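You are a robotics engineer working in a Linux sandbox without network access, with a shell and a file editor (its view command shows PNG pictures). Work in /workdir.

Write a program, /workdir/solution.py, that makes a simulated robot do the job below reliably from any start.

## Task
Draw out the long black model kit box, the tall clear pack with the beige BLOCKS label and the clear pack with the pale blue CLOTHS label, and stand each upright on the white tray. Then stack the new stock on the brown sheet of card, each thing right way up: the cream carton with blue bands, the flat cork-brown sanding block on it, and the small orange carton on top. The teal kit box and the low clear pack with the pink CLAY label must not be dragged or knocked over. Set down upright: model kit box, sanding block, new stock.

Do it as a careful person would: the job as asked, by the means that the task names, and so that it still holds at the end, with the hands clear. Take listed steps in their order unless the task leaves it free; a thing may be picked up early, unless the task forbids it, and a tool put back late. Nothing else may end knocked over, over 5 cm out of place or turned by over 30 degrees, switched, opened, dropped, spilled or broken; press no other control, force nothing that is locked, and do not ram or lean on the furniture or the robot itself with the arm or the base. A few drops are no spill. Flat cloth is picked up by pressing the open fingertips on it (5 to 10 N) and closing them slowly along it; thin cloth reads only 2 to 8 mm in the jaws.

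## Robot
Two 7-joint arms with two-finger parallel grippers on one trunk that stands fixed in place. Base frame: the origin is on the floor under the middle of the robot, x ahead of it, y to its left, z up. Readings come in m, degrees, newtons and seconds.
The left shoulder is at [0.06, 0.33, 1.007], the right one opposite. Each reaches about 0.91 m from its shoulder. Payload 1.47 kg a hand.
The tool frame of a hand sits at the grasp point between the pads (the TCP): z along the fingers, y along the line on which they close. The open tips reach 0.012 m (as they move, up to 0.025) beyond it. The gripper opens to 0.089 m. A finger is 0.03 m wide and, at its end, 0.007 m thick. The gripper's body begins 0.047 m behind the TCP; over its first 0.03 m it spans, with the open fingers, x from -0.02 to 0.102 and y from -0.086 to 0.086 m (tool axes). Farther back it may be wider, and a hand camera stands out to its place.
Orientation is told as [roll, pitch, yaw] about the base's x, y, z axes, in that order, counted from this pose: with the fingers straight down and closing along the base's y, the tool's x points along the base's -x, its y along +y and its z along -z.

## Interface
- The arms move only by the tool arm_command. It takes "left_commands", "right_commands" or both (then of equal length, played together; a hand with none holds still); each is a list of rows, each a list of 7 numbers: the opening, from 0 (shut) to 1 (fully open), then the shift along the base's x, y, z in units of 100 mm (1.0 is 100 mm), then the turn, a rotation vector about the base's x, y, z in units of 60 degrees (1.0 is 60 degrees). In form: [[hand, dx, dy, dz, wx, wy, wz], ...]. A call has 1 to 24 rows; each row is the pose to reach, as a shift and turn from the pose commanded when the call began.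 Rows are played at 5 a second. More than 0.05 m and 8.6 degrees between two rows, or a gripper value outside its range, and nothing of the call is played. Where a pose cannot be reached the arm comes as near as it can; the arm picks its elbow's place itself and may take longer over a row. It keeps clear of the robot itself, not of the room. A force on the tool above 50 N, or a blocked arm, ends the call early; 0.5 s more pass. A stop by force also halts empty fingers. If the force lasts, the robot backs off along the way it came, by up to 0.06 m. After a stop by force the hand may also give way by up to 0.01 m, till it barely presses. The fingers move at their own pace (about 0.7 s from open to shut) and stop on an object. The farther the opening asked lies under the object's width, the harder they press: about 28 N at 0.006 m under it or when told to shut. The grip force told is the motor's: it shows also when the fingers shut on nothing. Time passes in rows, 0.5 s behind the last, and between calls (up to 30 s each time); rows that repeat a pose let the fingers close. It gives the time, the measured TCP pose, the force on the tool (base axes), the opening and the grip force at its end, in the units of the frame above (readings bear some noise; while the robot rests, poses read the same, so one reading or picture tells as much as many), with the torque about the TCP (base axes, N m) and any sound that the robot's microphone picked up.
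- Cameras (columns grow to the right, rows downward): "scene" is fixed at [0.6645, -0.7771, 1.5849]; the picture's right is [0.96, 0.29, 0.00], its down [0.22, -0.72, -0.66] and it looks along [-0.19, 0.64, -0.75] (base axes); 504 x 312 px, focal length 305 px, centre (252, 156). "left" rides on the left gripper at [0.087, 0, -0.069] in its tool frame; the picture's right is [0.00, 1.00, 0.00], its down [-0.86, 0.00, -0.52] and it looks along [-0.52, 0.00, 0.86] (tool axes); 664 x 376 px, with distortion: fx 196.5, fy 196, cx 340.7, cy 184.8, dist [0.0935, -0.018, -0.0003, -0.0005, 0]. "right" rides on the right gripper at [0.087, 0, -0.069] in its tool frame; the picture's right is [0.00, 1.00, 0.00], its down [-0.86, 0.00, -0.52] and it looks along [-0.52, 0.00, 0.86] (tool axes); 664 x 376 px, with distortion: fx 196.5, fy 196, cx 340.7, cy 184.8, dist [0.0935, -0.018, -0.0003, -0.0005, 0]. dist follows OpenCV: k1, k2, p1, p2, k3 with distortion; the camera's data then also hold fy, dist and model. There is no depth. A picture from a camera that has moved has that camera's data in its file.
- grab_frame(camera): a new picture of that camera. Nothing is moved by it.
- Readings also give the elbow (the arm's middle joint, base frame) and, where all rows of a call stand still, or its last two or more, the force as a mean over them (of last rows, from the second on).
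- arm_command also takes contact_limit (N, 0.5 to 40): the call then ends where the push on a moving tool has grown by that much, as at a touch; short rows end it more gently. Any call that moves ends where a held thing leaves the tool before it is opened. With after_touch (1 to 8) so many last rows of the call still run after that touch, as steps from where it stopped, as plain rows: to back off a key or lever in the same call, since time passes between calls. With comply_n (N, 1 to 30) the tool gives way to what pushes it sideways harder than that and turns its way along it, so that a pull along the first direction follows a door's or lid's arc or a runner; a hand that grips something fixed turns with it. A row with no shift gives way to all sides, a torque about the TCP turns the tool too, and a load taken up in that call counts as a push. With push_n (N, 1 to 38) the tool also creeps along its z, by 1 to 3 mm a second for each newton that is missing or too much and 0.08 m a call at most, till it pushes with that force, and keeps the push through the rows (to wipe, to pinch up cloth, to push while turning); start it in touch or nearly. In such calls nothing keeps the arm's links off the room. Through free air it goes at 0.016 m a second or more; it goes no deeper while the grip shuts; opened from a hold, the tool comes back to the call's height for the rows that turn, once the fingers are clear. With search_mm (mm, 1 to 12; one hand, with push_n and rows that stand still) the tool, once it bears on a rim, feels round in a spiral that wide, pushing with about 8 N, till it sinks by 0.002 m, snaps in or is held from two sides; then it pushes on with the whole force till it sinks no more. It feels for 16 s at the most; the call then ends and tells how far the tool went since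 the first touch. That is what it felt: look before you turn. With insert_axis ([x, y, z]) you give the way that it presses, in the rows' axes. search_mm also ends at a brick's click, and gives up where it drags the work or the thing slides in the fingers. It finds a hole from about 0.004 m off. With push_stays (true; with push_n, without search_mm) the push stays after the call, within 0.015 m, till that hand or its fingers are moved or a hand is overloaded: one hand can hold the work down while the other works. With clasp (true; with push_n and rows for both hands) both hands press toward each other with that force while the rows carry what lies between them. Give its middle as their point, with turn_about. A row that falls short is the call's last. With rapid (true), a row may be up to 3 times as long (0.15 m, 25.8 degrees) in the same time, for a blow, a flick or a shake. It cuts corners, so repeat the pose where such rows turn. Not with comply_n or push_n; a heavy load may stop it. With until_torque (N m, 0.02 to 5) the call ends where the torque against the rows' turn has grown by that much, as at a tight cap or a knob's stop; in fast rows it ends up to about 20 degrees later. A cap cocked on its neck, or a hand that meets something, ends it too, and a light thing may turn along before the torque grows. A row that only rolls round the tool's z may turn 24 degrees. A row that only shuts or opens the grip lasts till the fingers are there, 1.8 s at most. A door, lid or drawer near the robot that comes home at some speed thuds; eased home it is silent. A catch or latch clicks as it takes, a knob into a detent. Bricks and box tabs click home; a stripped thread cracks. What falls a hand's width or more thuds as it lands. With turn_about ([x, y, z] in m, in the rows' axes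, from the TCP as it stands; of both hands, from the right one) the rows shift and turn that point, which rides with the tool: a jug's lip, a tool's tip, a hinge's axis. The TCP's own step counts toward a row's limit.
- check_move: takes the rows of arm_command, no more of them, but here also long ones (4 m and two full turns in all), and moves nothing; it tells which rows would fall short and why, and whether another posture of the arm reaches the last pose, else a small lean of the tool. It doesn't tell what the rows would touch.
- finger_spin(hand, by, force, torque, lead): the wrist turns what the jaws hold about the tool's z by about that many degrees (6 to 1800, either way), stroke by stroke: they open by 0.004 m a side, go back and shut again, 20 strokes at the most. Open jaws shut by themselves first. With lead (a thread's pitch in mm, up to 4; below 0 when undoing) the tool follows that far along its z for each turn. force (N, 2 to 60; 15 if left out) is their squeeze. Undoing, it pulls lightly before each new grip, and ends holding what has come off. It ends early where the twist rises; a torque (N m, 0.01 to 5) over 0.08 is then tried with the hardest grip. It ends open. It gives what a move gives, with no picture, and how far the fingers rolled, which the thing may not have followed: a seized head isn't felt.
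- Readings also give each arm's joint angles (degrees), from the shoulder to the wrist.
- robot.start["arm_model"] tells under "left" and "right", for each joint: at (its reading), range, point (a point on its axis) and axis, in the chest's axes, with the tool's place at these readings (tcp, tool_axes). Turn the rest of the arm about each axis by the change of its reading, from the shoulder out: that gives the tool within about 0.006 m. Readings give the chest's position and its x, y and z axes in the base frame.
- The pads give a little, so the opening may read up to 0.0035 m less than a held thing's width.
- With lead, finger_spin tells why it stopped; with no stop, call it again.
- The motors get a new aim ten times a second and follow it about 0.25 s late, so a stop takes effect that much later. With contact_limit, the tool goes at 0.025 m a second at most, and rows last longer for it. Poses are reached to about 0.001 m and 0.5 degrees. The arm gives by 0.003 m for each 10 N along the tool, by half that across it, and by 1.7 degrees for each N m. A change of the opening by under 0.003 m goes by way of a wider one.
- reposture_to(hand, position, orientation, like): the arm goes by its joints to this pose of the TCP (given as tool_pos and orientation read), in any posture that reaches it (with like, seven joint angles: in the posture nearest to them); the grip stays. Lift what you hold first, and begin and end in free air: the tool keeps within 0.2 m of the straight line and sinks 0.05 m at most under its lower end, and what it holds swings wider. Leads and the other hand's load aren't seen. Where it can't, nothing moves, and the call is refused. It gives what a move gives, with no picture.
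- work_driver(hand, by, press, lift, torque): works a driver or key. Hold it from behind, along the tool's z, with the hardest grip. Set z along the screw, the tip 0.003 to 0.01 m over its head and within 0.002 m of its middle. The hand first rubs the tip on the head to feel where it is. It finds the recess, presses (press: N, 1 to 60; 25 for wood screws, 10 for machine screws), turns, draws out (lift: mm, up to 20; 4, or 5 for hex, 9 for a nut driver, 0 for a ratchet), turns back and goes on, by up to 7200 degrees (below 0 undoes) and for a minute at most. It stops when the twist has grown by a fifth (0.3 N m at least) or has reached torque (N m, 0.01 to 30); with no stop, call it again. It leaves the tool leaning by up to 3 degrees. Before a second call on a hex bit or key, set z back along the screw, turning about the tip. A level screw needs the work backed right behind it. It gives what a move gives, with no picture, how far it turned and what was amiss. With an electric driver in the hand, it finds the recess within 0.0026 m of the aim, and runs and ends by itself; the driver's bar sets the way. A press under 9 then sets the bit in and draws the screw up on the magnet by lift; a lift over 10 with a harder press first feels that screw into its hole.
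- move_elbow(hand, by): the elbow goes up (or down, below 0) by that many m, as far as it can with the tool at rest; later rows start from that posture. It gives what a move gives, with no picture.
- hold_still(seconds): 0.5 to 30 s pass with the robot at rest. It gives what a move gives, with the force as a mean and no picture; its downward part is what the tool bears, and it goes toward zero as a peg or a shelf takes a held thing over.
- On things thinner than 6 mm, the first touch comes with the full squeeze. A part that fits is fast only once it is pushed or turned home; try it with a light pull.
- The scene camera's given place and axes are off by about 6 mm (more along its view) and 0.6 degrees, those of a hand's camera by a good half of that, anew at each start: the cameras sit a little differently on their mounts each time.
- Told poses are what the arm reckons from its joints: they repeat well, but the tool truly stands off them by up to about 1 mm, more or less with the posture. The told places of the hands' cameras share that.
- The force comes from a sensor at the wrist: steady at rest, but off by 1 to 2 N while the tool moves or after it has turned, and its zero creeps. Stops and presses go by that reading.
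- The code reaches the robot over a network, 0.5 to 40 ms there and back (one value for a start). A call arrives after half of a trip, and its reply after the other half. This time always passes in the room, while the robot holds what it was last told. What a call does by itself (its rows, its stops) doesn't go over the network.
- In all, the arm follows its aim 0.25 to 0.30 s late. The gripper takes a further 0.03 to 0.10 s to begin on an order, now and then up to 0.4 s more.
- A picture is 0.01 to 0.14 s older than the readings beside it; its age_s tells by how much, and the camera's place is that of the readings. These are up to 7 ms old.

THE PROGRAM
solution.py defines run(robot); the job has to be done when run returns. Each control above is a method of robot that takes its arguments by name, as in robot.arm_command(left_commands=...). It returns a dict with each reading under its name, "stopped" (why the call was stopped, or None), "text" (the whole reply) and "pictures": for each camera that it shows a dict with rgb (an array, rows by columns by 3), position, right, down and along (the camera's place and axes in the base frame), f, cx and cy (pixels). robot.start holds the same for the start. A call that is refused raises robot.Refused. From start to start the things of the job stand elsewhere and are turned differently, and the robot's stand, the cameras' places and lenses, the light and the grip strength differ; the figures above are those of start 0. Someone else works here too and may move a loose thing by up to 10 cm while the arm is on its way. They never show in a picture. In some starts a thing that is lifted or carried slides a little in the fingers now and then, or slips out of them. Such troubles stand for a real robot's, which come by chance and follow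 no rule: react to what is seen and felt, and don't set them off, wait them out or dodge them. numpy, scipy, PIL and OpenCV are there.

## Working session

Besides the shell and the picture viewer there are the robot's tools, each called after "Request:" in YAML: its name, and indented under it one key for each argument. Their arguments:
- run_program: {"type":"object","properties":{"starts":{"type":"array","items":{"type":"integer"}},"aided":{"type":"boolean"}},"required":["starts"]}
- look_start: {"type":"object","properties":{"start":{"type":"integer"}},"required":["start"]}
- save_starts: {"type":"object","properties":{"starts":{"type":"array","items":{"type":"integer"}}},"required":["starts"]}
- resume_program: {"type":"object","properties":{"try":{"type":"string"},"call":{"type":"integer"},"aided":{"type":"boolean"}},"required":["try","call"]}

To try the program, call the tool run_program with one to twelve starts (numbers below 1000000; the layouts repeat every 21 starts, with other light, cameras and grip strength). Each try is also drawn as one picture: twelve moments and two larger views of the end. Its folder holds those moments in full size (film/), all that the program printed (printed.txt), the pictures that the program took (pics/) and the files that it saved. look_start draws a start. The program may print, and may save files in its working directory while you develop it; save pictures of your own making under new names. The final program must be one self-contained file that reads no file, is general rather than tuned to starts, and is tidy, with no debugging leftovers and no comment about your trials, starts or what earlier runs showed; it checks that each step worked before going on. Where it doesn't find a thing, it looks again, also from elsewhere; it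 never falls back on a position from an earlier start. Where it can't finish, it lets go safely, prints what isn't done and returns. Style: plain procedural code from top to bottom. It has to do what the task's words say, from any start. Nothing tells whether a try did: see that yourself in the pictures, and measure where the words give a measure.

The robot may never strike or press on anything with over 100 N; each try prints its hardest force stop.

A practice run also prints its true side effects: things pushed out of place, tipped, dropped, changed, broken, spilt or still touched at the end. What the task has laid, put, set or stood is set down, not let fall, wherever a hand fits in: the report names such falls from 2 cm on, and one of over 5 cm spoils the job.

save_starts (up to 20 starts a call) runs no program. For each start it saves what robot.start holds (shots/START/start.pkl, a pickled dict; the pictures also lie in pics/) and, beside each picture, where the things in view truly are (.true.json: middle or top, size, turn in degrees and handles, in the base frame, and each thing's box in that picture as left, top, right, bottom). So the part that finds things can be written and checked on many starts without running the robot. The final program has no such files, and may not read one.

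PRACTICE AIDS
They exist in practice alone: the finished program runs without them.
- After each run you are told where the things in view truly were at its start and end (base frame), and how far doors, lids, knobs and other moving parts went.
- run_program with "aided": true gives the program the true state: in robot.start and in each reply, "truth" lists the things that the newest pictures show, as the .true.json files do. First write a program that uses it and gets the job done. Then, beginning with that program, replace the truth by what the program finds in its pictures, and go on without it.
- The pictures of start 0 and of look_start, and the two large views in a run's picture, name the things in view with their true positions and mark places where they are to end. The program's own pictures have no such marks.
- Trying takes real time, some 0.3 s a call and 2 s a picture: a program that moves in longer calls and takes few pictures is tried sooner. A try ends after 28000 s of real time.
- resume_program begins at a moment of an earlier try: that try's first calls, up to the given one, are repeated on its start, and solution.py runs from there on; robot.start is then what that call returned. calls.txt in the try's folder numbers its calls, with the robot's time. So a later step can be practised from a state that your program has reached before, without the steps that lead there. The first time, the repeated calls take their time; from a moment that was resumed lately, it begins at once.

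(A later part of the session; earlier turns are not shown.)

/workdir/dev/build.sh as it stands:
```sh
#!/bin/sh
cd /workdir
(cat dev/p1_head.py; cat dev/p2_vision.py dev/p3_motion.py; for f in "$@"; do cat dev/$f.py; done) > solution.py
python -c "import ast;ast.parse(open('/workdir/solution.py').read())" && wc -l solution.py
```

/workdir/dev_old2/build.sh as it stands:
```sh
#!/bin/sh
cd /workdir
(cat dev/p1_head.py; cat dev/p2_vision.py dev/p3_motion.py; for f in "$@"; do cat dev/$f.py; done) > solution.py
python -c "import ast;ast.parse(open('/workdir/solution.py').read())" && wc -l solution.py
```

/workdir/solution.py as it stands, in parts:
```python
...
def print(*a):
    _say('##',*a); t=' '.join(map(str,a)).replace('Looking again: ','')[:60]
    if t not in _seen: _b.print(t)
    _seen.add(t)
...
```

Request:
run_program:
  starts: [100,101,102,103,104,105,106,107,108,109,110,111]
  aided: true

```text
start 100: the program ran to its end; ended at 363 s after 191 calls; force stops 0; side effects: none; picture: runs/015_start100/film.png
truly, at the start (base frame, m): model kit box middle [0.52, 0.022, 0.892], turned -90.0 degrees; drying tray middle [0.56, -0.311, 0.806], turned 0.0 degrees; sanding block pack middle [0.653, -0.095, 0.859], turned -11.0 degrees; cloth pack middle [0.472, -0.073, 0.844], turned -79.0 degrees; putty box middle [0.448, 0.354, 0.838], turned -147.0 degrees; cardboard sheet middle [0.55, 0.0, 0.802], turned 0.0 degrees; sanding block middle [0.617, 0.311, 0.815], turned -122.0 degrees; sanding sponge pack middle [0.431, 0.545, 0.822], turned 31.0 degrees; model kit box middle [0.58, 0.105, 0.894], turned -90.0 degrees; clay pack middle [0.52, -0.166, 0.823], turned 0.0 degrees
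truly, at the end (base frame, m): model kit box middle [0.558, -0.372, 0.892], turned -90.0 degrees; drying tray middle [0.56, -0.311, 0.806], turned 0.0 degrees; sanding block pack middle [0.629, -0.238, 0.859], turned -90.0 degrees; cloth pack middle [0.491, -0.259, 0.844], turned 0.0 degrees; putty box middle [0.517, -0.037, 0.842], turned 180.0 degrees; cardboard sheet middle [0.55, 0.0, 0.802], turned 0.0 degrees; sanding block middle [0.516, -0.038, 0.895], turned 180.0 degrees; sanding sponge pack middle [0.516, -0.037, 0.932], turned -90.0 degrees; model kit box middle [0.58, 0.105, 0.894], turned -90.0 degrees; clay pack middle [0.52, -0.166, 0.823], turned 0.0 degrees; support raft middle [0.45, -0.55, 0.812], turned -90.0 degrees; printed hull middle [0.55, -0.6, 0.815], turned -90.0 degrees
truly, parts that move: curing chamber door turns from 0 (shut) to 115 (open) degrees: 0 at the start, 0 to 0 on the way, 0 at the end; kitchen scale tare button slides from 0 (shut) to 2 (open) mm: -0 at the start, -0 to -0 on the way, -0 at the end; top drawer slides from 0 (shut) to 340 (open) mm: 0 at the start, 0 to 0 on the way, 0 at the end
the BLOCKS pack slipped out of the fingers
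the CLOTHS pack slipped out of the fingers
The job is done.
EV blocks^0/0 slide:blocks:-157 cloths^0/0 slide:cloths:-135 slide:cream:13 slide:cream:6 slide:orange:6 | calls 191 real 811

start 101: the program ran to its end; ended at 311 s after 166 calls; force stops 0; side effects: none; picture: runs/015_start101/film.png
truly, at the start (base frame, m): model kit box middle [0.52, 0.022, 0.892], turned -90.0 degrees; drying tray middle [0.56, -0.311, 0.806], turned 0.0 degrees; sanding block pack middle [0.505, -0.046, 0.859], turned -90.0 degrees; cloth pack middle [0.515, -0.106, 0.844], turned -90.0 degrees; putty box middle [0.532, 0.257, 0.838], turned 85.0 degrees; cardboard sheet middle [0.55, 0.0, 0.802], turned 0.0 degrees; sanding block middle [0.638, 0.23, 0.815], turned -66.0 degrees; sanding sponge pack middle [0.472, 0.523, 0.822], turned -59.0 degrees; model kit box middle [0.58, 0.105, 0.894], turned -90.0 degrees; clay pack middle [0.52, -0.165, 0.823], turned 0.0 degrees; turret print middle [0.79, 0.032, 0.921], turned -90.0 degrees; printed cockpit middle [0.77, 0.21, 0.814], turned -70.0 degrees; steel parts tray middle [0.77, 0.25, 0.81], turned -88.0 degrees; printed turret middle [0.77, 0.29, 0.817], turned -70.0 degrees
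truly, at the end (base frame, m): model kit box middle [0.559, -0.375, 0.892], turned -90.0 degrees; drying tray middle [0.56, -0.311, 0.806], turned 0.0 degrees; sanding block pack middle [0.63, -0.24, 0.859], turned -90.0 degrees; cloth pack middle [0.49, -0.24, 0.844], turned -90.0 degrees; putty box middle [0.516, -0.039, 0.842], turned 0.0 degrees; cardboard sheet middle [0.55, 0.0, 0.802], turned 0.0 degrees; sanding block middle [0.516, -0.039, 0.895], turned 0.0 degrees; sanding sponge pack middle [0.514, -0.038, 0.932], turned -90.0 degrees; model kit box middle [0.58, 0.105, 0.894], turned -90.0 degrees; clay pack middle [0.52, -0.165, 0.823], turned 0.0 degrees; support raft middle [0.45, -0.55, 0.812], turned -90.0 degrees; printed hull middle [0.55, -0.6, 0.815], turned -90.0 degrees
truly, parts that move: curing chamber door turns from 0 (shut) to 115 (open) degrees: 0 at the start, 0 to 0 on the way, 0 at the end
the sanding block is not between the fingers
The job is done.
EV cork~63mm@grasp cork cork~37mm@grasp cork | calls 166 real 693

start 102: the program ran to its end; ended at 284 s after 149 calls; force stops 0; side effects: none; picture: runs/015_start102/film.png
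truly, at the start (base frame, m): model kit box middle [0.57, 0.022, 0.892], turned -90.0 degrees; drying tray middle [0.61, -0.311, 0.806], turned 0.0 degrees; sanding block pack middle [0.555, -0.046, 0.859], turned -90.0 degrees; cloth pack middle [0.565, -0.106, 0.844], turned -90.0 degrees; putty box middle [0.487, 0.254, 0.838], turned -9.0 degrees; cardboard sheet middle [0.6, 0.0, 0.802], turned 0.0 degrees; sanding block middle [0.672, 0.379, 0.815], turned 21.0 degrees; sanding sponge pack middle [0.486, 0.401, 0.822], turned -29.0 degrees; model kit box middle [0.63, 0.105, 0.894], turned -90.0 degrees; clay pack middle [0.57, -0.165, 0.823], turned 0.0 degrees
truly, at the end (base frame, m): model kit box middle [0.609, -0.375, 0.892], turned -91.0 degrees; drying tray middle [0.61, -0.311, 0.806], turned 0.0 degrees; sanding block pack middle [0.681, -0.24, 0.859], turned -90.0 degrees; cloth pack middle [0.54, -0.24, 0.844], turned -90.0 degrees; putty box middle [0.564, -0.039, 0.842], turned 0.0 degrees; cardboard sheet middle [0.6, 0.0, 0.802], turned 0.0 degrees; sanding block middle [0.565, -0.039, 0.895], turned 0.0 degrees; sanding sponge pack middle [0.565, -0.039, 0.932], turned -90.0 degrees; model kit box middle [0.63, 0.105, 0.894], turned -90.0 degrees; clay pack middle [0.57, -0.165, 0.823], turned 0.0 degrees; support raft middle [0.5, -0.55, 0.812], turned -90.0 degrees; printed hull middle [0.6, -0.6, 0.815], turned -90.0 degrees
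The job is done.
EV | calls 149 real 650

start 103: the program ran to its end; ended at 322 s after 173 calls; force stops 0; side effects: none; picture: runs/015_start103/film.png
truly, at the start (base frame, m): model kit box middle [0.47, 0.072, 0.892], turned -90.0 degrees; drying tray middle [0.51, -0.261, 0.806], turned 0.0 degrees; sanding block pack middle [0.592, -0.049, 0.859], turned -90.0 degrees; cloth pack middle [0.465, -0.056, 0.844], turned -90.0 degrees; putty box middle [0.481, 0.531, 0.838], turned -173.0 degrees; cardboard sheet middle [0.5, 0.05, 0.802], turned 0.0 degrees; sanding block middle [0.516, 0.332, 0.815], turned 150.0 degrees; sanding sponge pack middle [0.39, 0.283, 0.822], turned 7.0 degrees; model kit box middle [0.53, 0.155, 0.894], turned -90.0 degrees; clay pack middle [0.47, -0.118, 0.823], turned 0.0 degrees; cockpit print middle [0.74, 0.02, 0.918], turned -90.0 degrees; turret print middle [0.74, 0.082, 0.921], turned -90.0 degrees; loaded build plate middle [0.74, 0.05, 0.856], turned -90.0 degrees
truly, at the end (base frame, m): model kit box middle [0.51, -0.324, 0.892], turned -90.0 degrees; drying tray middle [0.51, -0.261, 0.806], turned 0.0 degrees; sanding block pack middle [0.58, -0.189, 0.859], turned -90.0 degrees; cloth pack middle [0.44, -0.188, 0.844], turned -90.0 degrees; putty box middle [0.466, 0.013, 0.842], turned 180.0 degrees; cardboard sheet middle [0.5, 0.05, 0.802], turned 0.0 degrees; sanding block middle [0.467, 0.013, 0.895], turned 180.0 degrees; sanding sponge pack middle [0.465, 0.012, 0.932], turned -90.0 degrees; model kit box middle [0.53, 0.155, 0.894], turned -90.0 degrees; clay pack middle [0.47, -0.118, 0.823], turned 0.0 degrees; support raft middle [0.4, -0.5, 0.812], turned -90.0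 degrees; printed hull middle [0.5, -0.55, 0.815], turned -90.0 degrees; masking tape middle [0.64, -0.525, 0.809], turned -90.0 degrees; printed cockpit middle [0.67, 0.52, 0.812], turned -90.0 degrees
truly, parts that move: curing chamber door turns from 0 (shut) to 115 (open) degrees: 0 at the start, 0 to 0 on the way, 0 at the end
the sanding block is not where it was
The job is done.
EV cork~42mm@grasp cork cork~40mm@review cork~31mm@slide_clear cork | calls 173 real 721

start 104: the program ran to its end; ended at 289 s after 150 calls; force stops 0; side effects: none; picture: runs/015_start104/film.png
truly, at the start (base frame, m): model kit box middle [0.52, -0.028, 0.892], turned -90.0 degrees; drying tray middle [0.56, -0.361, 0.806], turned 0.0 degrees; sanding block pack middle [0.505, -0.096, 0.859], turned -90.0 degrees; cloth pack middle [0.515, -0.156, 0.844], turned -90.0 degrees; putty box middle [0.613, 0.342, 0.838], turned 34.0 degrees; cardboard sheet middle [0.55, -0.05, 0.802], turned 0.0 degrees; sanding block middle [0.61, 0.19, 0.815], turned -131.0 degrees; sanding sponge pack middle [0.562, 0.524, 0.822], turned -10.0 degrees; model kit box middle [0.58, 0.055, 0.894], turned -90.0 degrees; clay pack middle [0.52, -0.215, 0.823], turned 0.0 degrees; cockpit print middle [0.79, -0.08, 0.918], turned -90.0 degrees
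truly, at the end (base frame, m): model kit box middle [0.559, -0.424, 0.892], turned -90.0 degrees; drying tray middle [0.56, -0.361, 0.806], turned 0.0 degrees; sanding block pack middle [0.629, -0.29, 0.859], turned -90.0 degrees; cloth pack middle [0.49, -0.289, 0.844], turned -90.0 degrees; putty box middle [0.516, -0.086, 0.842], turned 0.0 degrees; cardboard sheet middle [0.55, -0.05, 0.802], turned 0.0 degrees; sanding block middle [0.517, -0.087, 0.895], turned -180.0 degrees; sanding sponge pack middle [0.515, -0.086, 0.932], turned -90.0 degrees; model kit box middle [0.58, 0.055, 0.894], turned -90.0 degrees; clay pack middle [0.52, -0.215, 0.823], turned 0.0 degrees; support raft middle [0.45, -0.6, 0.812], turned -90.0 degrees; printed hull middle [0.55, -0.65, 0.815], turned -90.0 degrees
truly, parts that move: curing chamber door turns from 0 (shut) to 115 (open) degrees: 0 at the start, 0 to 0 on the way, 0 at the end
The job is done.
EV | calls 150 real 649

start 105: the program ran to its end; ended at 301 s after 160 calls; force stops 0; side effects: none; picture: runs/015_start105/film.png
truly, at the start (base frame, m): model kit box middle [0.52, -0.028, 0.892], turned -90.0 degrees; drying tray middle [0.56, -0.361, 0.806], turned 0.0 degrees; sanding block pack middle [0.505, -0.096, 0.859], turned -90.0 degrees; cloth pack middle [0.515, -0.156, 0.844], turned -90.0 degrees; putty box middle [0.465, 0.347, 0.838], turned 14.0 degrees; cardboard sheet middle [0.55, -0.05, 0.802], turned 0.0 degrees; sanding block middle [0.605, 0.182, 0.815], turned 67.0 degrees; sanding sponge pack middle [0.493, 0.492, 0.822], turned -123.0 degrees; model kit box middle [0.58, 0.055, 0.894], turned -90.0 degrees; clay pack middle [0.52, -0.215, 0.823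], turned 0.0 degrees
truly, at the end (base frame, m): model kit box middle [0.559, -0.424, 0.892], turned -90.0 degrees; drying tray middle [0.56, -0.361, 0.806], turned 0.0 degrees; sanding block pack middle [0.63, -0.289, 0.859], turned -90.0 degrees; cloth pack middle [0.489, -0.288, 0.844], turned -90.0 degrees; putty box middle [0.515, -0.087, 0.842], turned 0.0 degrees; cardboard sheet middle [0.55, -0.05, 0.802], turned 0.0 degrees; sanding block middle [0.515, -0.087, 0.895], turned 0.0 degrees; sanding sponge pack middle [0.513, -0.088, 0.932], turned -90.0 degrees; model kit box middle [0.58, 0.055, 0.894], turned -90.0 degrees; clay pack middle [0.52, -0.215, 0.823], turned 0.0 degrees; support raft middle [0.45, -0.6, 0.812], turned -90.0 degrees; printed hull middle [0.55, -0.65, 0.815], turned -90.0 degrees
truly, parts that move: curing chamber door turns from 0 (shut) to 115 (open) degrees: 0 at the start, 0 to 0 on the way, 0 at the end; kitchen scale tare button slides from 0 (shut) to 2 (open) mm: -0 at the start, -0 to -0 on the way, -0 at the end
the cream carton is not where it was
The job is done.
EV cream~59mm@grasp cream cream~10mm@review | calls 160 real 678

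start 106: the program ran to its end; ended at 296 s after 149 calls; force stops 0; side effects: none; picture: runs/015_start106/film.png
truly, at the start (base frame, m): model kit box middle [0.52, 0.022, 0.892], turned -90.0 degrees; drying tray middle [0.56, -0.311, 0.806], turned 0.0 degrees; sanding block pack middle [0.484, -0.08, 0.859], turned 71.0 degrees; cloth pack middle [0.612, -0.083, 0.844], turned 0.0 degrees; putty box middle [0.545, 0.29, 0.838], turned -89.0 degrees; cardboard sheet middle [0.55, 0.0, 0.802], turned 0.0 degrees; sanding block middle [0.643, 0.267, 0.815], turned -88.0 degrees; sanding sponge pack middle [0.506, 0.495, 0.822], turned 168.0 degrees; model kit box middle [0.58, 0.105, 0.894], turned -90.0 degrees; clay pack middle [0.52, -0.166, 0.823], turned 0.0 degrees; cockpit print middle [0.79, -0.03, 0.918], turned -90.0 degrees; loaded build plate middle [0.79, 0.0, 0.856], turned -90.0 degrees; turret print middle [0.79, 0.032, 0.921], turned -90.0 degrees; support raft middle [0.45, -0.55, 0.812], turned -90.0 degrees
truly, at the end (base frame, m): model kit box middle [0.559, -0.374, 0.892], turned -90.0 degrees; drying tray middle [0.56, -0.311, 0.806], turned 0.0 degrees; sanding block pack middle [0.63, -0.239, 0.859], turned 90.0 degrees; cloth pack middle [0.491, -0.262, 0.844], turned 0.0 degrees; putty box middle [0.517, -0.038, 0.842], turned 0.0 degrees; cardboard sheet middle [0.55, 0.0, 0.802], turned 0.0 degrees; sanding block middle [0.517, -0.037, 0.895], turned 0.0 degrees; sanding sponge pack middle [0.516, -0.038, 0.932], turned 90.0 degrees; model kit box middle [0.58, 0.105, 0.894], turned -90.0 degrees; clay pack middle [0.52, -0.166, 0.823], turned 0.0 degrees; support raft middle [0.45, -0.55,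 0.812], turned -90.0 degrees; printed hull middle [0.55, -0.6, 0.815], turned -90.0 degrees
truly, parts that move: curing chamber door turns from 0 (shut) to 115 (open) degrees: 0 at the start, 0 to 0 on the way, 0 at the end; kitchen scale tare button slides from 0 (shut) to 2 (open) mm: -0 at the start, -0 to -0 on the way, -0 at the end
The job is done.
EV | calls 149 real 674

start 107: the program ran to its end; ended at 304 s after 162 calls; force stops 0; side effects: none; picture: runs/015_start107/film.png
truly, at the start (base frame, m): model kit box middle [0.47, -0.028, 0.892], turned -90.0 degrees; drying tray middle [0.51, -0.361, 0.806], turned 0.0 degrees; sanding block pack middle [0.455, -0.096, 0.859], turned -90.0 degrees; cloth pack middle [0.465, -0.156, 0.844], turned -90.0 degrees; putty box middle [0.532, 0.433, 0.838], turned -67.0 degrees; cardboard sheet middle [0.5, -0.05, 0.802], turned 0.0 degrees; sanding block middle [0.544, 0.175, 0.815], turned 8.0 degrees; sanding sponge pack middle [0.42, 0.235, 0.822], turned 29.0 degrees; model kit box middle [0.53, 0.055, 0.894], turned -90.0 degrees; clay pack middle [0.47, -0.215, 0.823], turned 0.0 degrees; cockpit print middle [0.74, -0.08, 0.918], turned -90.0 degrees; turret print middle [0.74, -0.018, 0.921], turned -90.0 degrees; loaded build plate middle [0.74, -0.05, 0.856], turned -90.0 degrees
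truly, at the end (base frame, m): model kit box middle [0.509, -0.422, 0.892], turned -90.0 degrees; drying tray middle [0.511, -0.361, 0.806], turned 0.0 degrees; sanding block pack middle [0.58, -0.289, 0.859], turned -90.0 degrees; cloth pack middle [0.44, -0.288, 0.844], turned -90.0 degrees; putty box middle [0.465, -0.089, 0.842], turned 0.0 degrees; cardboard sheet middle [0.5, -0.05, 0.802], turned 0.0 degrees; sanding block middle [0.467, -0.089, 0.895], turned 0.0 degrees; sanding sponge pack middle [0.466, -0.089, 0.932], turned 90.0 degrees; model kit box middle [0.53, 0.055, 0.894], turned -90.0 degrees; clay pack middle [0.47, -0.215, 0.823], turned 0.0 degrees; support raft middle [0.4, -0.6, 0.812], turned -90.0 degrees; printed hull middle [0.5, -0.65, 0.815], turned -90.0 degrees
truly, parts that move: curing chamber door turns from 0 (shut) to 115 (open) degrees: 0 at the start, 0 to 0 on the way, 0 at the end
The job is done.
EV cork~27mm@slide_clear cork | calls 162 real 686

start 108: the program ran to its end; ended at 312 s after 168 calls; force stops 0; side effects: none; picture: runs/015_start108/film.png
truly, at the start (base frame, m): model kit box middle [0.52, 0.022, 0.892], turned -90.0 degrees; drying tray middle [0.56, -0.311, 0.806], turned 0.0 degrees; sanding block pack middle [0.505, -0.046, 0.859], turned -90.0 degrees; cloth pack middle [0.515, -0.106, 0.844], turned -90.0 degrees; putty box middle [0.572, 0.265, 0.838], turned -22.0 degrees; cardboard sheet middle [0.55, 0.0, 0.802], turned 0.0 degrees; sanding block middle [0.627, 0.402, 0.815], turned 80.0 degrees; sanding sponge pack middle [0.441, 0.385, 0.822], turned 34.0 degrees; model kit box middle [0.58, 0.105, 0.894], turned -90.0 degrees; clay pack middle [0.52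, -0.165, 0.823], turned 0.0 degrees; cockpit print middle [0.79, -0.03, 0.918], turned -90.0 degrees; loaded build plate middle [0.79, 0.0, 0.856], turned -90.0 degrees; turret print middle [0.79, 0.032, 0.921], turned -90.0 degrees; printed cockpit middle [0.77, 0.21, 0.814], turned -70.0 degrees
truly, at the end (base frame, m): model kit box middle [0.559, -0.374, 0.892], turned -90.0 degrees; drying tray middle [0.56, -0.311, 0.806], turned 0.0 degrees; sanding block pack middle [0.63, -0.24, 0.859], turned -90.0 degrees; cloth pack middle [0.49, -0.239, 0.844], turned -90.0 degrees; putty box middle [0.515, -0.037, 0.842], turned 0.0 degrees; cardboard sheet middle [0.55, 0.0, 0.802], turned 0.0 degrees; sanding block middle [0.517, -0.037, 0.895], turned -180.0 degrees; sanding sponge pack middle [0.517, -0.038, 0.932], turned 90.0 degrees; model kit box middle [0.58, 0.105, 0.894], turned -90.0 degrees; clay pack middle [0.52, -0.165, 0.823], turned 0.0 degrees; support raft middle [0.45, -0.55, 0.812], turned -90.0 degrees; printed hull middle [0.55, -0.6, 0.815], turned -90.0 degrees
truly, parts that move: curing chamber door turns from 0 (shut) to 115 (open) degrees: 0 at the start, 0 to 0 on the way, 0 at the end
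the sanding block slipped out of the fingers
The job is done.
EV slide:cream:23 cork^0/0 slide:cork:-180 | calls 168 real 685

start 109: the program ran to its end; ended at 298 s after 151 calls; force stops 0; side effects: none; picture: runs/015_start109/film.png
truly, at the start (base frame, m): model kit box middle [0.47, 0.022, 0.892], turned -90.0 degrees; drying tray middle [0.51, -0.311, 0.806], turned 0.0 degrees; sanding block pack middle [0.455, -0.046, 0.859], turned -90.0 degrees; cloth pack middle [0.577, -0.08, 0.844], turned -84.0 degrees; putty box middle [0.54, 0.23, 0.838], turned 161.0 degrees; cardboard sheet middle [0.5, 0.0, 0.802], turned 0.0 degrees; sanding block middle [0.557, 0.406, 0.815], turned 49.0 degrees; sanding sponge pack middle [0.483, 0.572, 0.822], turned 176.0 degrees; model kit box middle [0.53, 0.105, 0.894], turned -90.0 degrees; clay pack middle [0.47, -0.164, 0.823], turned 1.0 degrees; cockpit print middle [0.74, -0.03, 0.918], turned -90.0 degrees; loaded build plate middle [0.74, 0.0, 0.856], turned -90.0 degrees; turret print middle [0.74, 0.032, 0.921], turned -90.0 degrees
truly, at the end (base frame, m): model kit box middle [0.508, -0.374, 0.892], turned -90.0 degrees; drying tray middle [0.51, -0.311, 0.806], turned 0.0 degrees; sanding block pack middle [0.58, -0.241, 0.859], turned -90.0 degrees; cloth pack middle [0.44, -0.263, 0.844], turned 0.0 degrees; putty box middle [0.466, -0.038, 0.842], turned 180.0 degrees; cardboard sheet middle [0.5, 0.0, 0.802], turned 0.0 degrees; sanding block middle [0.463, -0.038, 0.895], turned 0.0 degrees; sanding sponge pack middle [0.466, -0.039, 0.932], turned 90.0 degrees; model kit box middle [0.53, 0.105, 0.894], turned -90.0 degrees; clay pack middle [0.47, -0.164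, 0.823], turned 1.0 degrees; support raft middle [0.4, -0.55, 0.812], turned -90.0 degrees; printed hull middle [0.5, -0.6, 0.815], turned -90.0 degrees; printed cockpit middle [0.67, 0.47, 0.812], turned -90.0 degrees; masking tape middle [0.64, -0.575, 0.809], turned -90.0 degrees
truly, parts that move: curing chamber door turns from 0 (shut) to 115 (open) degrees: 0 at the start, 0 to 0 on the way, 0 at the end
The job is done.
EV | calls 151 real 649

start 110: the program ran to its end; ended at 281 s after 152 calls; force stops 0; side effects: none; picture: runs/015_start110/film.png
truly, at the start (base frame, m): model kit box middle [0.47, -0.028, 0.892], turned -90.0 degrees; drying tray middle [0.51, -0.361, 0.806], turned 0.0 degrees; sanding block pack middle [0.455, -0.096, 0.859], turned -90.0 degrees; cloth pack middle [0.465, -0.156, 0.844], turned -90.0 degrees; putty box middle [0.463, 0.446, 0.838], turned 45.0 degrees; cardboard sheet middle [0.5, -0.05, 0.802], turned 0.0 degrees; sanding block middle [0.576, 0.336, 0.815], turned 1.0 degrees; sanding sponge pack middle [0.465, 0.218, 0.822], turned 11.0 degrees; model kit box middle [0.53, 0.055, 0.894], turned -90.0 degrees; clay pack middle [0.47, -0.215, 0.823], turned 0.0 degrees; cockpit print middle [0.74, -0.08, 0.918], turned -90.0 degrees; turret print middle [0.74, -0.018, 0.921], turned -90.0 degrees; loaded build plate middle [0.74, -0.05, 0.856], turned -90.0 degrees; printed turret middle [0.72, 0.24, 0.817], turned -70.0 degrees; printed cockpit middle [0.72, 0.16, 0.814], turned -70.0 degrees; steel parts tray middle [0.72, 0.2, 0.81], turned -88.0 degrees
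truly, at the end (base frame, m): model kit box middle [0.5, -0.424, 0.892], turned -90.0 degrees; drying tray middle [0.51, -0.361, 0.806], turned 0.0 degrees; sanding block pack middle [0.58, -0.292, 0.859], turned -90.0 degrees; cloth pack middle [0.44, -0.29, 0.844], turned -90.0 degrees; putty box middle [0.465, -0.088, 0.842], turned 0.0 degrees; cardboard sheet middle [0.5, -0.05, 0.802], turned 0.0 degrees; sanding block middle [0.466, -0.088, 0.895], turned 0.0 degrees; sanding sponge pack middle [0.469, -0.087, 0.932], turned 90.0 degrees; model kit box middle [0.53, 0.055, 0.894], turned -90.0 degrees; clay pack middle [0.47, -0.215, 0.823], turned 0.0 degrees; support raft middle [0.4, -0.6, 0.812], turned -90.0 degrees; printed hull middle [0.5, -0.65, 0.815], turned -90.0 degrees; printed cockpit middle [0.67, 0.42, 0.812], turned -90.0 degrees; printed collar middle [0.67, 0.51, 0.813], turned -50.0 degrees
truly, parts that move: curing chamber door turns from 0 (shut) to 115 (open) degrees: 0 at the start, 0 to 0 on the way, 0 at the end
The job is done.
EV slide:black:43 | calls 152 real 647

start 111: the program ran to its end; ended at 335 s after 181 calls; force stops 0; side effects: none; picture: runs/015_start111/film.png
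truly, at the start (base frame, m): model kit box middle [0.52, 0.072, 0.892], turned -90.0 degrees; drying tray middle [0.56, -0.261, 0.806], turned 0.0 degrees; sanding block pack middle [0.505, 0.004, 0.859], turned -90.0 degrees; cloth pack middle [0.515, -0.056, 0.844], turned -90.0 degrees; putty box middle [0.617, 0.262, 0.838], turned 169.0 degrees; cardboard sheet middle [0.55, 0.05, 0.802], turned 0.0 degrees; sanding block middle [0.617, 0.432, 0.815], turned 35.0 degrees; sanding sponge pack middle [0.578, 0.572, 0.822], turned -98.0 degrees; model kit box middle [0.58, 0.155, 0.894], turned -90.0 degrees; clay pack middle [0.52, -0.115, 0.823], turned 0.0 degrees; cockpit print middle [0.79, 0.02, 0.918], turned -90.0 degrees; turret print middle [0.79, 0.082, 0.921], turned -90.0 degrees; loaded build plate middle [0.79, 0.05, 0.856], turned -90.0 degrees
truly, at the end (base frame, m): model kit box middle [0.558, -0.326, 0.892], turned -90.0 degrees; drying tray middle [0.56, -0.261, 0.806], turned 0.0 degrees; sanding block pack middle [0.63, -0.192, 0.859], turned -90.0 degrees; cloth pack middle [0.49, -0.19, 0.844], turned -90.0 degrees; putty box middle [0.515, 0.012, 0.842], turned -180.0 degrees; cardboard sheet middle [0.55, 0.05, 0.802], turned 0.0 degrees; sanding block middle [0.515, 0.011, 0.895], turned 0.0 degrees; sanding sponge pack middle [0.516, 0.011, 0.932], turned -90.0 degrees; model kit box middle [0.58, 0.155, 0.894], turned -90.0 degrees; clay pack middle [0.52, -0.115, 0.823], turned 0.0 degrees; support raft middle [0.45, -0.5, 0.812], turned -90.0 degrees; printed hull middle [0.55, -0.55, 0.815], turned -90.0 degrees
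truly, parts that move: curing chamber door turns from 0 (shut) to 115 (open) degrees: 0 at the start, 0 to 0 on the way, 0 at the end
the orange carton slipped out of the fingers
The job is done.
EV cream~20mm@slide_clear cream thud@148 orange^0/0 slide:orange:-237 | calls 181 real 726
```

```bash
cd /workdir; awk '/^advance black/{c++} c==2' runs/015_start110/log.txt | awk '/^advance blocks/{exit} 1' | cut -c1-200; echo; awk '/^advance cork/{c++} c==1' runs/015_start101/log.txt | cut -c1-200 | head -40; grep -c move_elbow runs/015*/log.txt
```

```text
advance black
      G black ([-0.026, 0.0, 0.052], [0.0, 0.0, -1.0], 0.089, np.float64(0.076))
 grasp black
    32 86.7 r [0.268, -0.0286, 1.0602] [0.3, 0.4, 179.9] F [-0.3, 0.5, -0.2] [-0.08, -0.03, -0.01] g 0.0888 0.0 
    33 88.0 r [0.3599, -0.0294, 1.0591] [0.2, -0.2, -179.5] F [-0.3, 0.2, 0.1] [-0.03, -0.04, 0.0] g 0.0888 0.0 
    34 89.0 r [0.3602, -0.0293, 1.0358] [-0.2, 0.1, -179.5] F [0.1, 0.1, 0.0] [-0.01, 0.02, 0.0] g 0.0888 0.1 
    35 shot 10 right
      V sought_near black black 0.68 [3, -1, 0] -0.0
      V sought_near teal teal 0.97 [2, -1, 1] 0.0
      V sought_near blocks blocks 0.43 [1, -3, 0] 0.2
      V sought_near cloths cloths 0.45 [2, -3, 0] 0.0
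    36 91.6 r [0.3592, -0.0296, 1.0147] [-0.2, 0.1, -179.5] F [-0.1, 0.3, 0.0] [-0.05, -0.01, 0.01] g 0.0888 0.2 
    37 95.9 r [0.3601, -0.0295, 0.9445] [0.2, -0.1, -179.5] F [-0.1, 0.0, -0.1] [-0.01, -0.01, 0.0] g 0.0888 0.1 
    38 96.9 r [0.3593, -0.0292, 0.9451] [0.1, 0.2, -179.4] F [-0.5, 1.3, 2.6] [0.02, 0.03, 0.0] g 0.0756 8.7 
    39 97.8 r [0.3598, -0.0292, 0.9453] [0.1, 0.1, -179.4] F [-1.1, 1.5, 2.8] [-0.05, 0.08, 0.0] g 0.0752 20.3 
      P [0.512, -0.425, 0.892] [1.0, 0.0, 0.0] load ([26.0, 0.0, 53.0], [0.0, 0.0, -1.0])
 put_down tray
    40 100.1 r [0.3602, -0.0298, 1.1077] [0.1, 0.1, -179.4] F [-0.2, 0.2, -3.3] [-0.03, 0.02, 0.0] g 0.0752 20.6 
      T black [0.375, -0.03, 1.009] 1.0 1 inhand [15.0, 0.0, 99.0] est [26.0, 0.0, 53.0]
    41 104.2 r [0.4855, -0.4257, 1.1084] [0.1, -0.1, 179.8] F [-0.1, -0.2, -3.4] [0.01, 0.04, 0.0] g 0.0752 20.7 
      T black [0.5, -0.426, 1.01] 0.0 0 inhand [15.0, 0.0, 98.0] est [26.0, 0.0, 53.0]
    42 shot 11 right
    43 106.1 r [0.4853, -0.4242, 0.998] [0.1, -0.1, 179.9] F [-0.1, 0.0, -3.5] [-0.01, 0.04, 0.0] g 0.0752 20.8 
      T black [0.5, -0.424, 0.9] 0.0 0 inhand [15.0, -0.0, 98.0] est [26.0, 0.0, 53.0]
  lower
    44 107.5 r [0.4867, -0.4245, 0.9905] [0.0, -0.2, 179.9] F [0.5, -0.4, -2.8] [0.04, 0.0, -0.02] g 0.0752 20.2 stopped in row 5 (right hand): the force on the tool changed by as much as 
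      T black [0.501, -0.424, 0.892] 0.0 0 inhand [15.0, -1.0, 98.0] est [26.0, 0.0, 53.0]
    45 108.5 r [0.4858, -0.4245, 0.9906] [0.0, -0.2, 179.9] F [-0.1, 0.2, -1.8] [-0.01, 0.11, 0.0] g 0.0752 20.6 stopped in row 2 (right hand): the force on the tool changed by as much as 
    46 shot 12 right
      V best_shifted black 0.53 [12, -2, -1] 0.3
      V best_shifted black -0.08 [12, -1, 45] -0.1
  release
    47 109.6 r [0.4859, -0.4245, 0.9907] [0.0, -0.2, 179.9] F [0.1, 0.3, 0.2] [-0.04, 0.01, 0.0] g 0.0888 0.1 
    48 110.9 r [0.4858, -0.4245, 1.0345] [0.0, -0.2, 179.9] F [-0.4, 0.0, 0.0] [0.0, -0.05, 0.0] g 0.0888 0.0 
    49 shot 13 right
      V sought_near black black 0.85 [3, -2, 0] -0.1

advance cork
      G cork ([0.0, 0.0, 0.013], [0.0, 0.0, -1.0], np.float64(0.082), np.float64(0.062))
 grasp cork
    105 208.9 l [0.5142, -0.0384, 1.0601] [0.1, 0.1, 179.9] F [0.0, -0.1, -0.1] [0.02, 0.01, 0.0] g 0.0816 0.0 
    106 212.8 l [0.638, 0.2299, 1.0598] [-0.1, 0.1, -66.7] F [-0.4, 0.3, 0.0] [-0.05, -0.04, 0.0] g 0.0816 0.1 
    107 214.6 l [0.6383, 0.229, 0.8844] [0.0, -0.1, -66.7] F [-0.5, 0.4, 0.2] [-0.07, -0.07, 0.0] g 0.0816 0.1 
    108 shot 25 left
      V sought_near cork cork 0.89 [1, 0, 0] -0.6
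      V sought_near teal teal 0.62 [5, -5, 1] -1.1
    109 216.6 l [0.6392, 0.231, 0.8657] [0.1, -0.1, -66.7] F [-0.4, 0.5, 0.1] [-0.08, -0.04, 0.01] g 0.0816 0.0 
      T cork [0.6, 0.28, 0.815] -68.0 0
    110 219.3 l [0.6389, 0.2298, 0.8276] [0.1, -0.1, -66.7] F [0.0, 0.1, -0.1] [-0.01, 0.01, 0.0] g 0.0816 0.0 
      T cork [0.577, 0.309, 0.815] -69.0 0
    111 shot 26 left
      V best_shifted cork 0.03 [61, -73, 0] 2.4
## Looking again: the sanding block is not between the fingers
 review
    112 221.6 l [0.639, 0.2306, 1.0604] [0.0, 0.1, -66.6] F [0.2, 0.2, -0.1] [-0.03, 0.04, 0.01] g 0.0816 0.0 
    113 226.8 l [0.5858, 0.391, 1.0699] [0.1, 18.1, 150.2] F [0.3, 0.2, 0.0] [-0.02, 0.05, -0.01] g 0.0816 0.1 
    114 shot 27 left
    115 228.6 l [0.59, 0.2384, 1.0696] [-0.1, 17.7, 170.4] F [0.3, -0.1, -0.4] [0.03, 0.02, 0.02] g 0.0816 0.0 
    116 shot 28 left
    117 230.3 l [0.5346, 0.0961, 1.0703] [0.0, 18.2, -169.7] F [0.3, 0.0, -0.3] [0.01, 0.02, 0.0] g 0.0816 0.0 
    118 shot 29 left
      V sought_near teal teal 0.91 [0, -1, 1] -0.1
      V sought_near cork cork 0.92 [1, 1, 0] -0.5
      V sought_near card card 0.96 [0, 1, 0] -0.1
      W review ('teal', [0, -2, 1], 0.1) ('clay', [0, -3, -3], -0.0) ('cork', [1, 1, 0], -0.5) ('orange', [1, 0, 1], -0.4) ('tray', [-1, -1, 1], 0.1) ('card', [0, 1, 0], -0.1) ('black', [0, 0, 0], 0.1
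runs/015_start100/log.txt:0
runs/015_start101/log.txt:0
runs/015_start102/log.txt:0
runs/015_start103/log.txt:0
runs/015_start104/log.txt:0
runs/015_start105/log.txt:0
runs/015_start106/log.txt:0
runs/015_start107/log.txt:0
runs/015_start108/log.txt:0
runs/015_start109/log.txt:0
runs/015_start110/log.txt:0
runs/015_start111/log.txt:0
```

```bash
cd /workdir; dev/build.sh; cat > dev/lint.py <<'E'
import ast,re
s=open('/workdir/solution.py').read(); t=ast.parse(s)
names=[n.name for n in t.body if isinstance(n,ast.FunctionDef)]+[x.id for n in t.body if isinstance(n,ast.Assign) for x in n.targets]
used=[n.id for n in ast.walk(t) if isinstance(n,ast.Name) and isinstance(n.ctx,ast.Load)]
print('unused',[n for n in names if n not in used])
import builtins
for f in t.body:
    if isinstance(f,ast.FunctionDef):
        st={n.id for n in ast.walk(f) if isinstance(n,ast.Name) and isinstance(n.ctx,ast.Store)}|{a.arg for a in ast.walk(f) if isinstance(a,ast.arg)}|{g.name for g in ast.walk(f) if isinstance(g,ast.FunctionDef) and g is not f}
        ld={n.id for n in ast.walk(f) if isinstance(n,ast.Name) and isinstance(n.ctx,ast.Load)}
        u=st-ld-{'_'}; sh=st&set(names); un=ld-st-set(names)-set(dir(builtins))-{'np','cv2','itertools','Rotation','least_squares'}
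        if u or sh or un: print(f.name,'unused',u,'shadows',sh,'undefined',un)
print('long',[(i+1,len(l)) for i,l in enumerate(s.split('\n')) if len(l)>120])
print('nodoc',[f.name for f in t.body if isinstance(f,ast.FunctionDef) and not ast.get_docstring(f) and f.end_lineno-f.lineno>4])
E
python dev/lint.py
```

```text
1317 solution.py
unused []
edge_pieces unused set() shadows {'outward', 'run'} undefined set()
sightings unused set() shadows {'other'} undefined set()
calibrate unused set() shadows {'other'} undefined set()
work unused set() shadows set() undefined {'trouble'}
run unused set() shadows set() undefined {'trouble'}
long [(646, 121), (857, 121)]
nodoc ['project', 'rays', 'move', 'look', 'look_from', 'find_missing', 'in_place', 'run']
```

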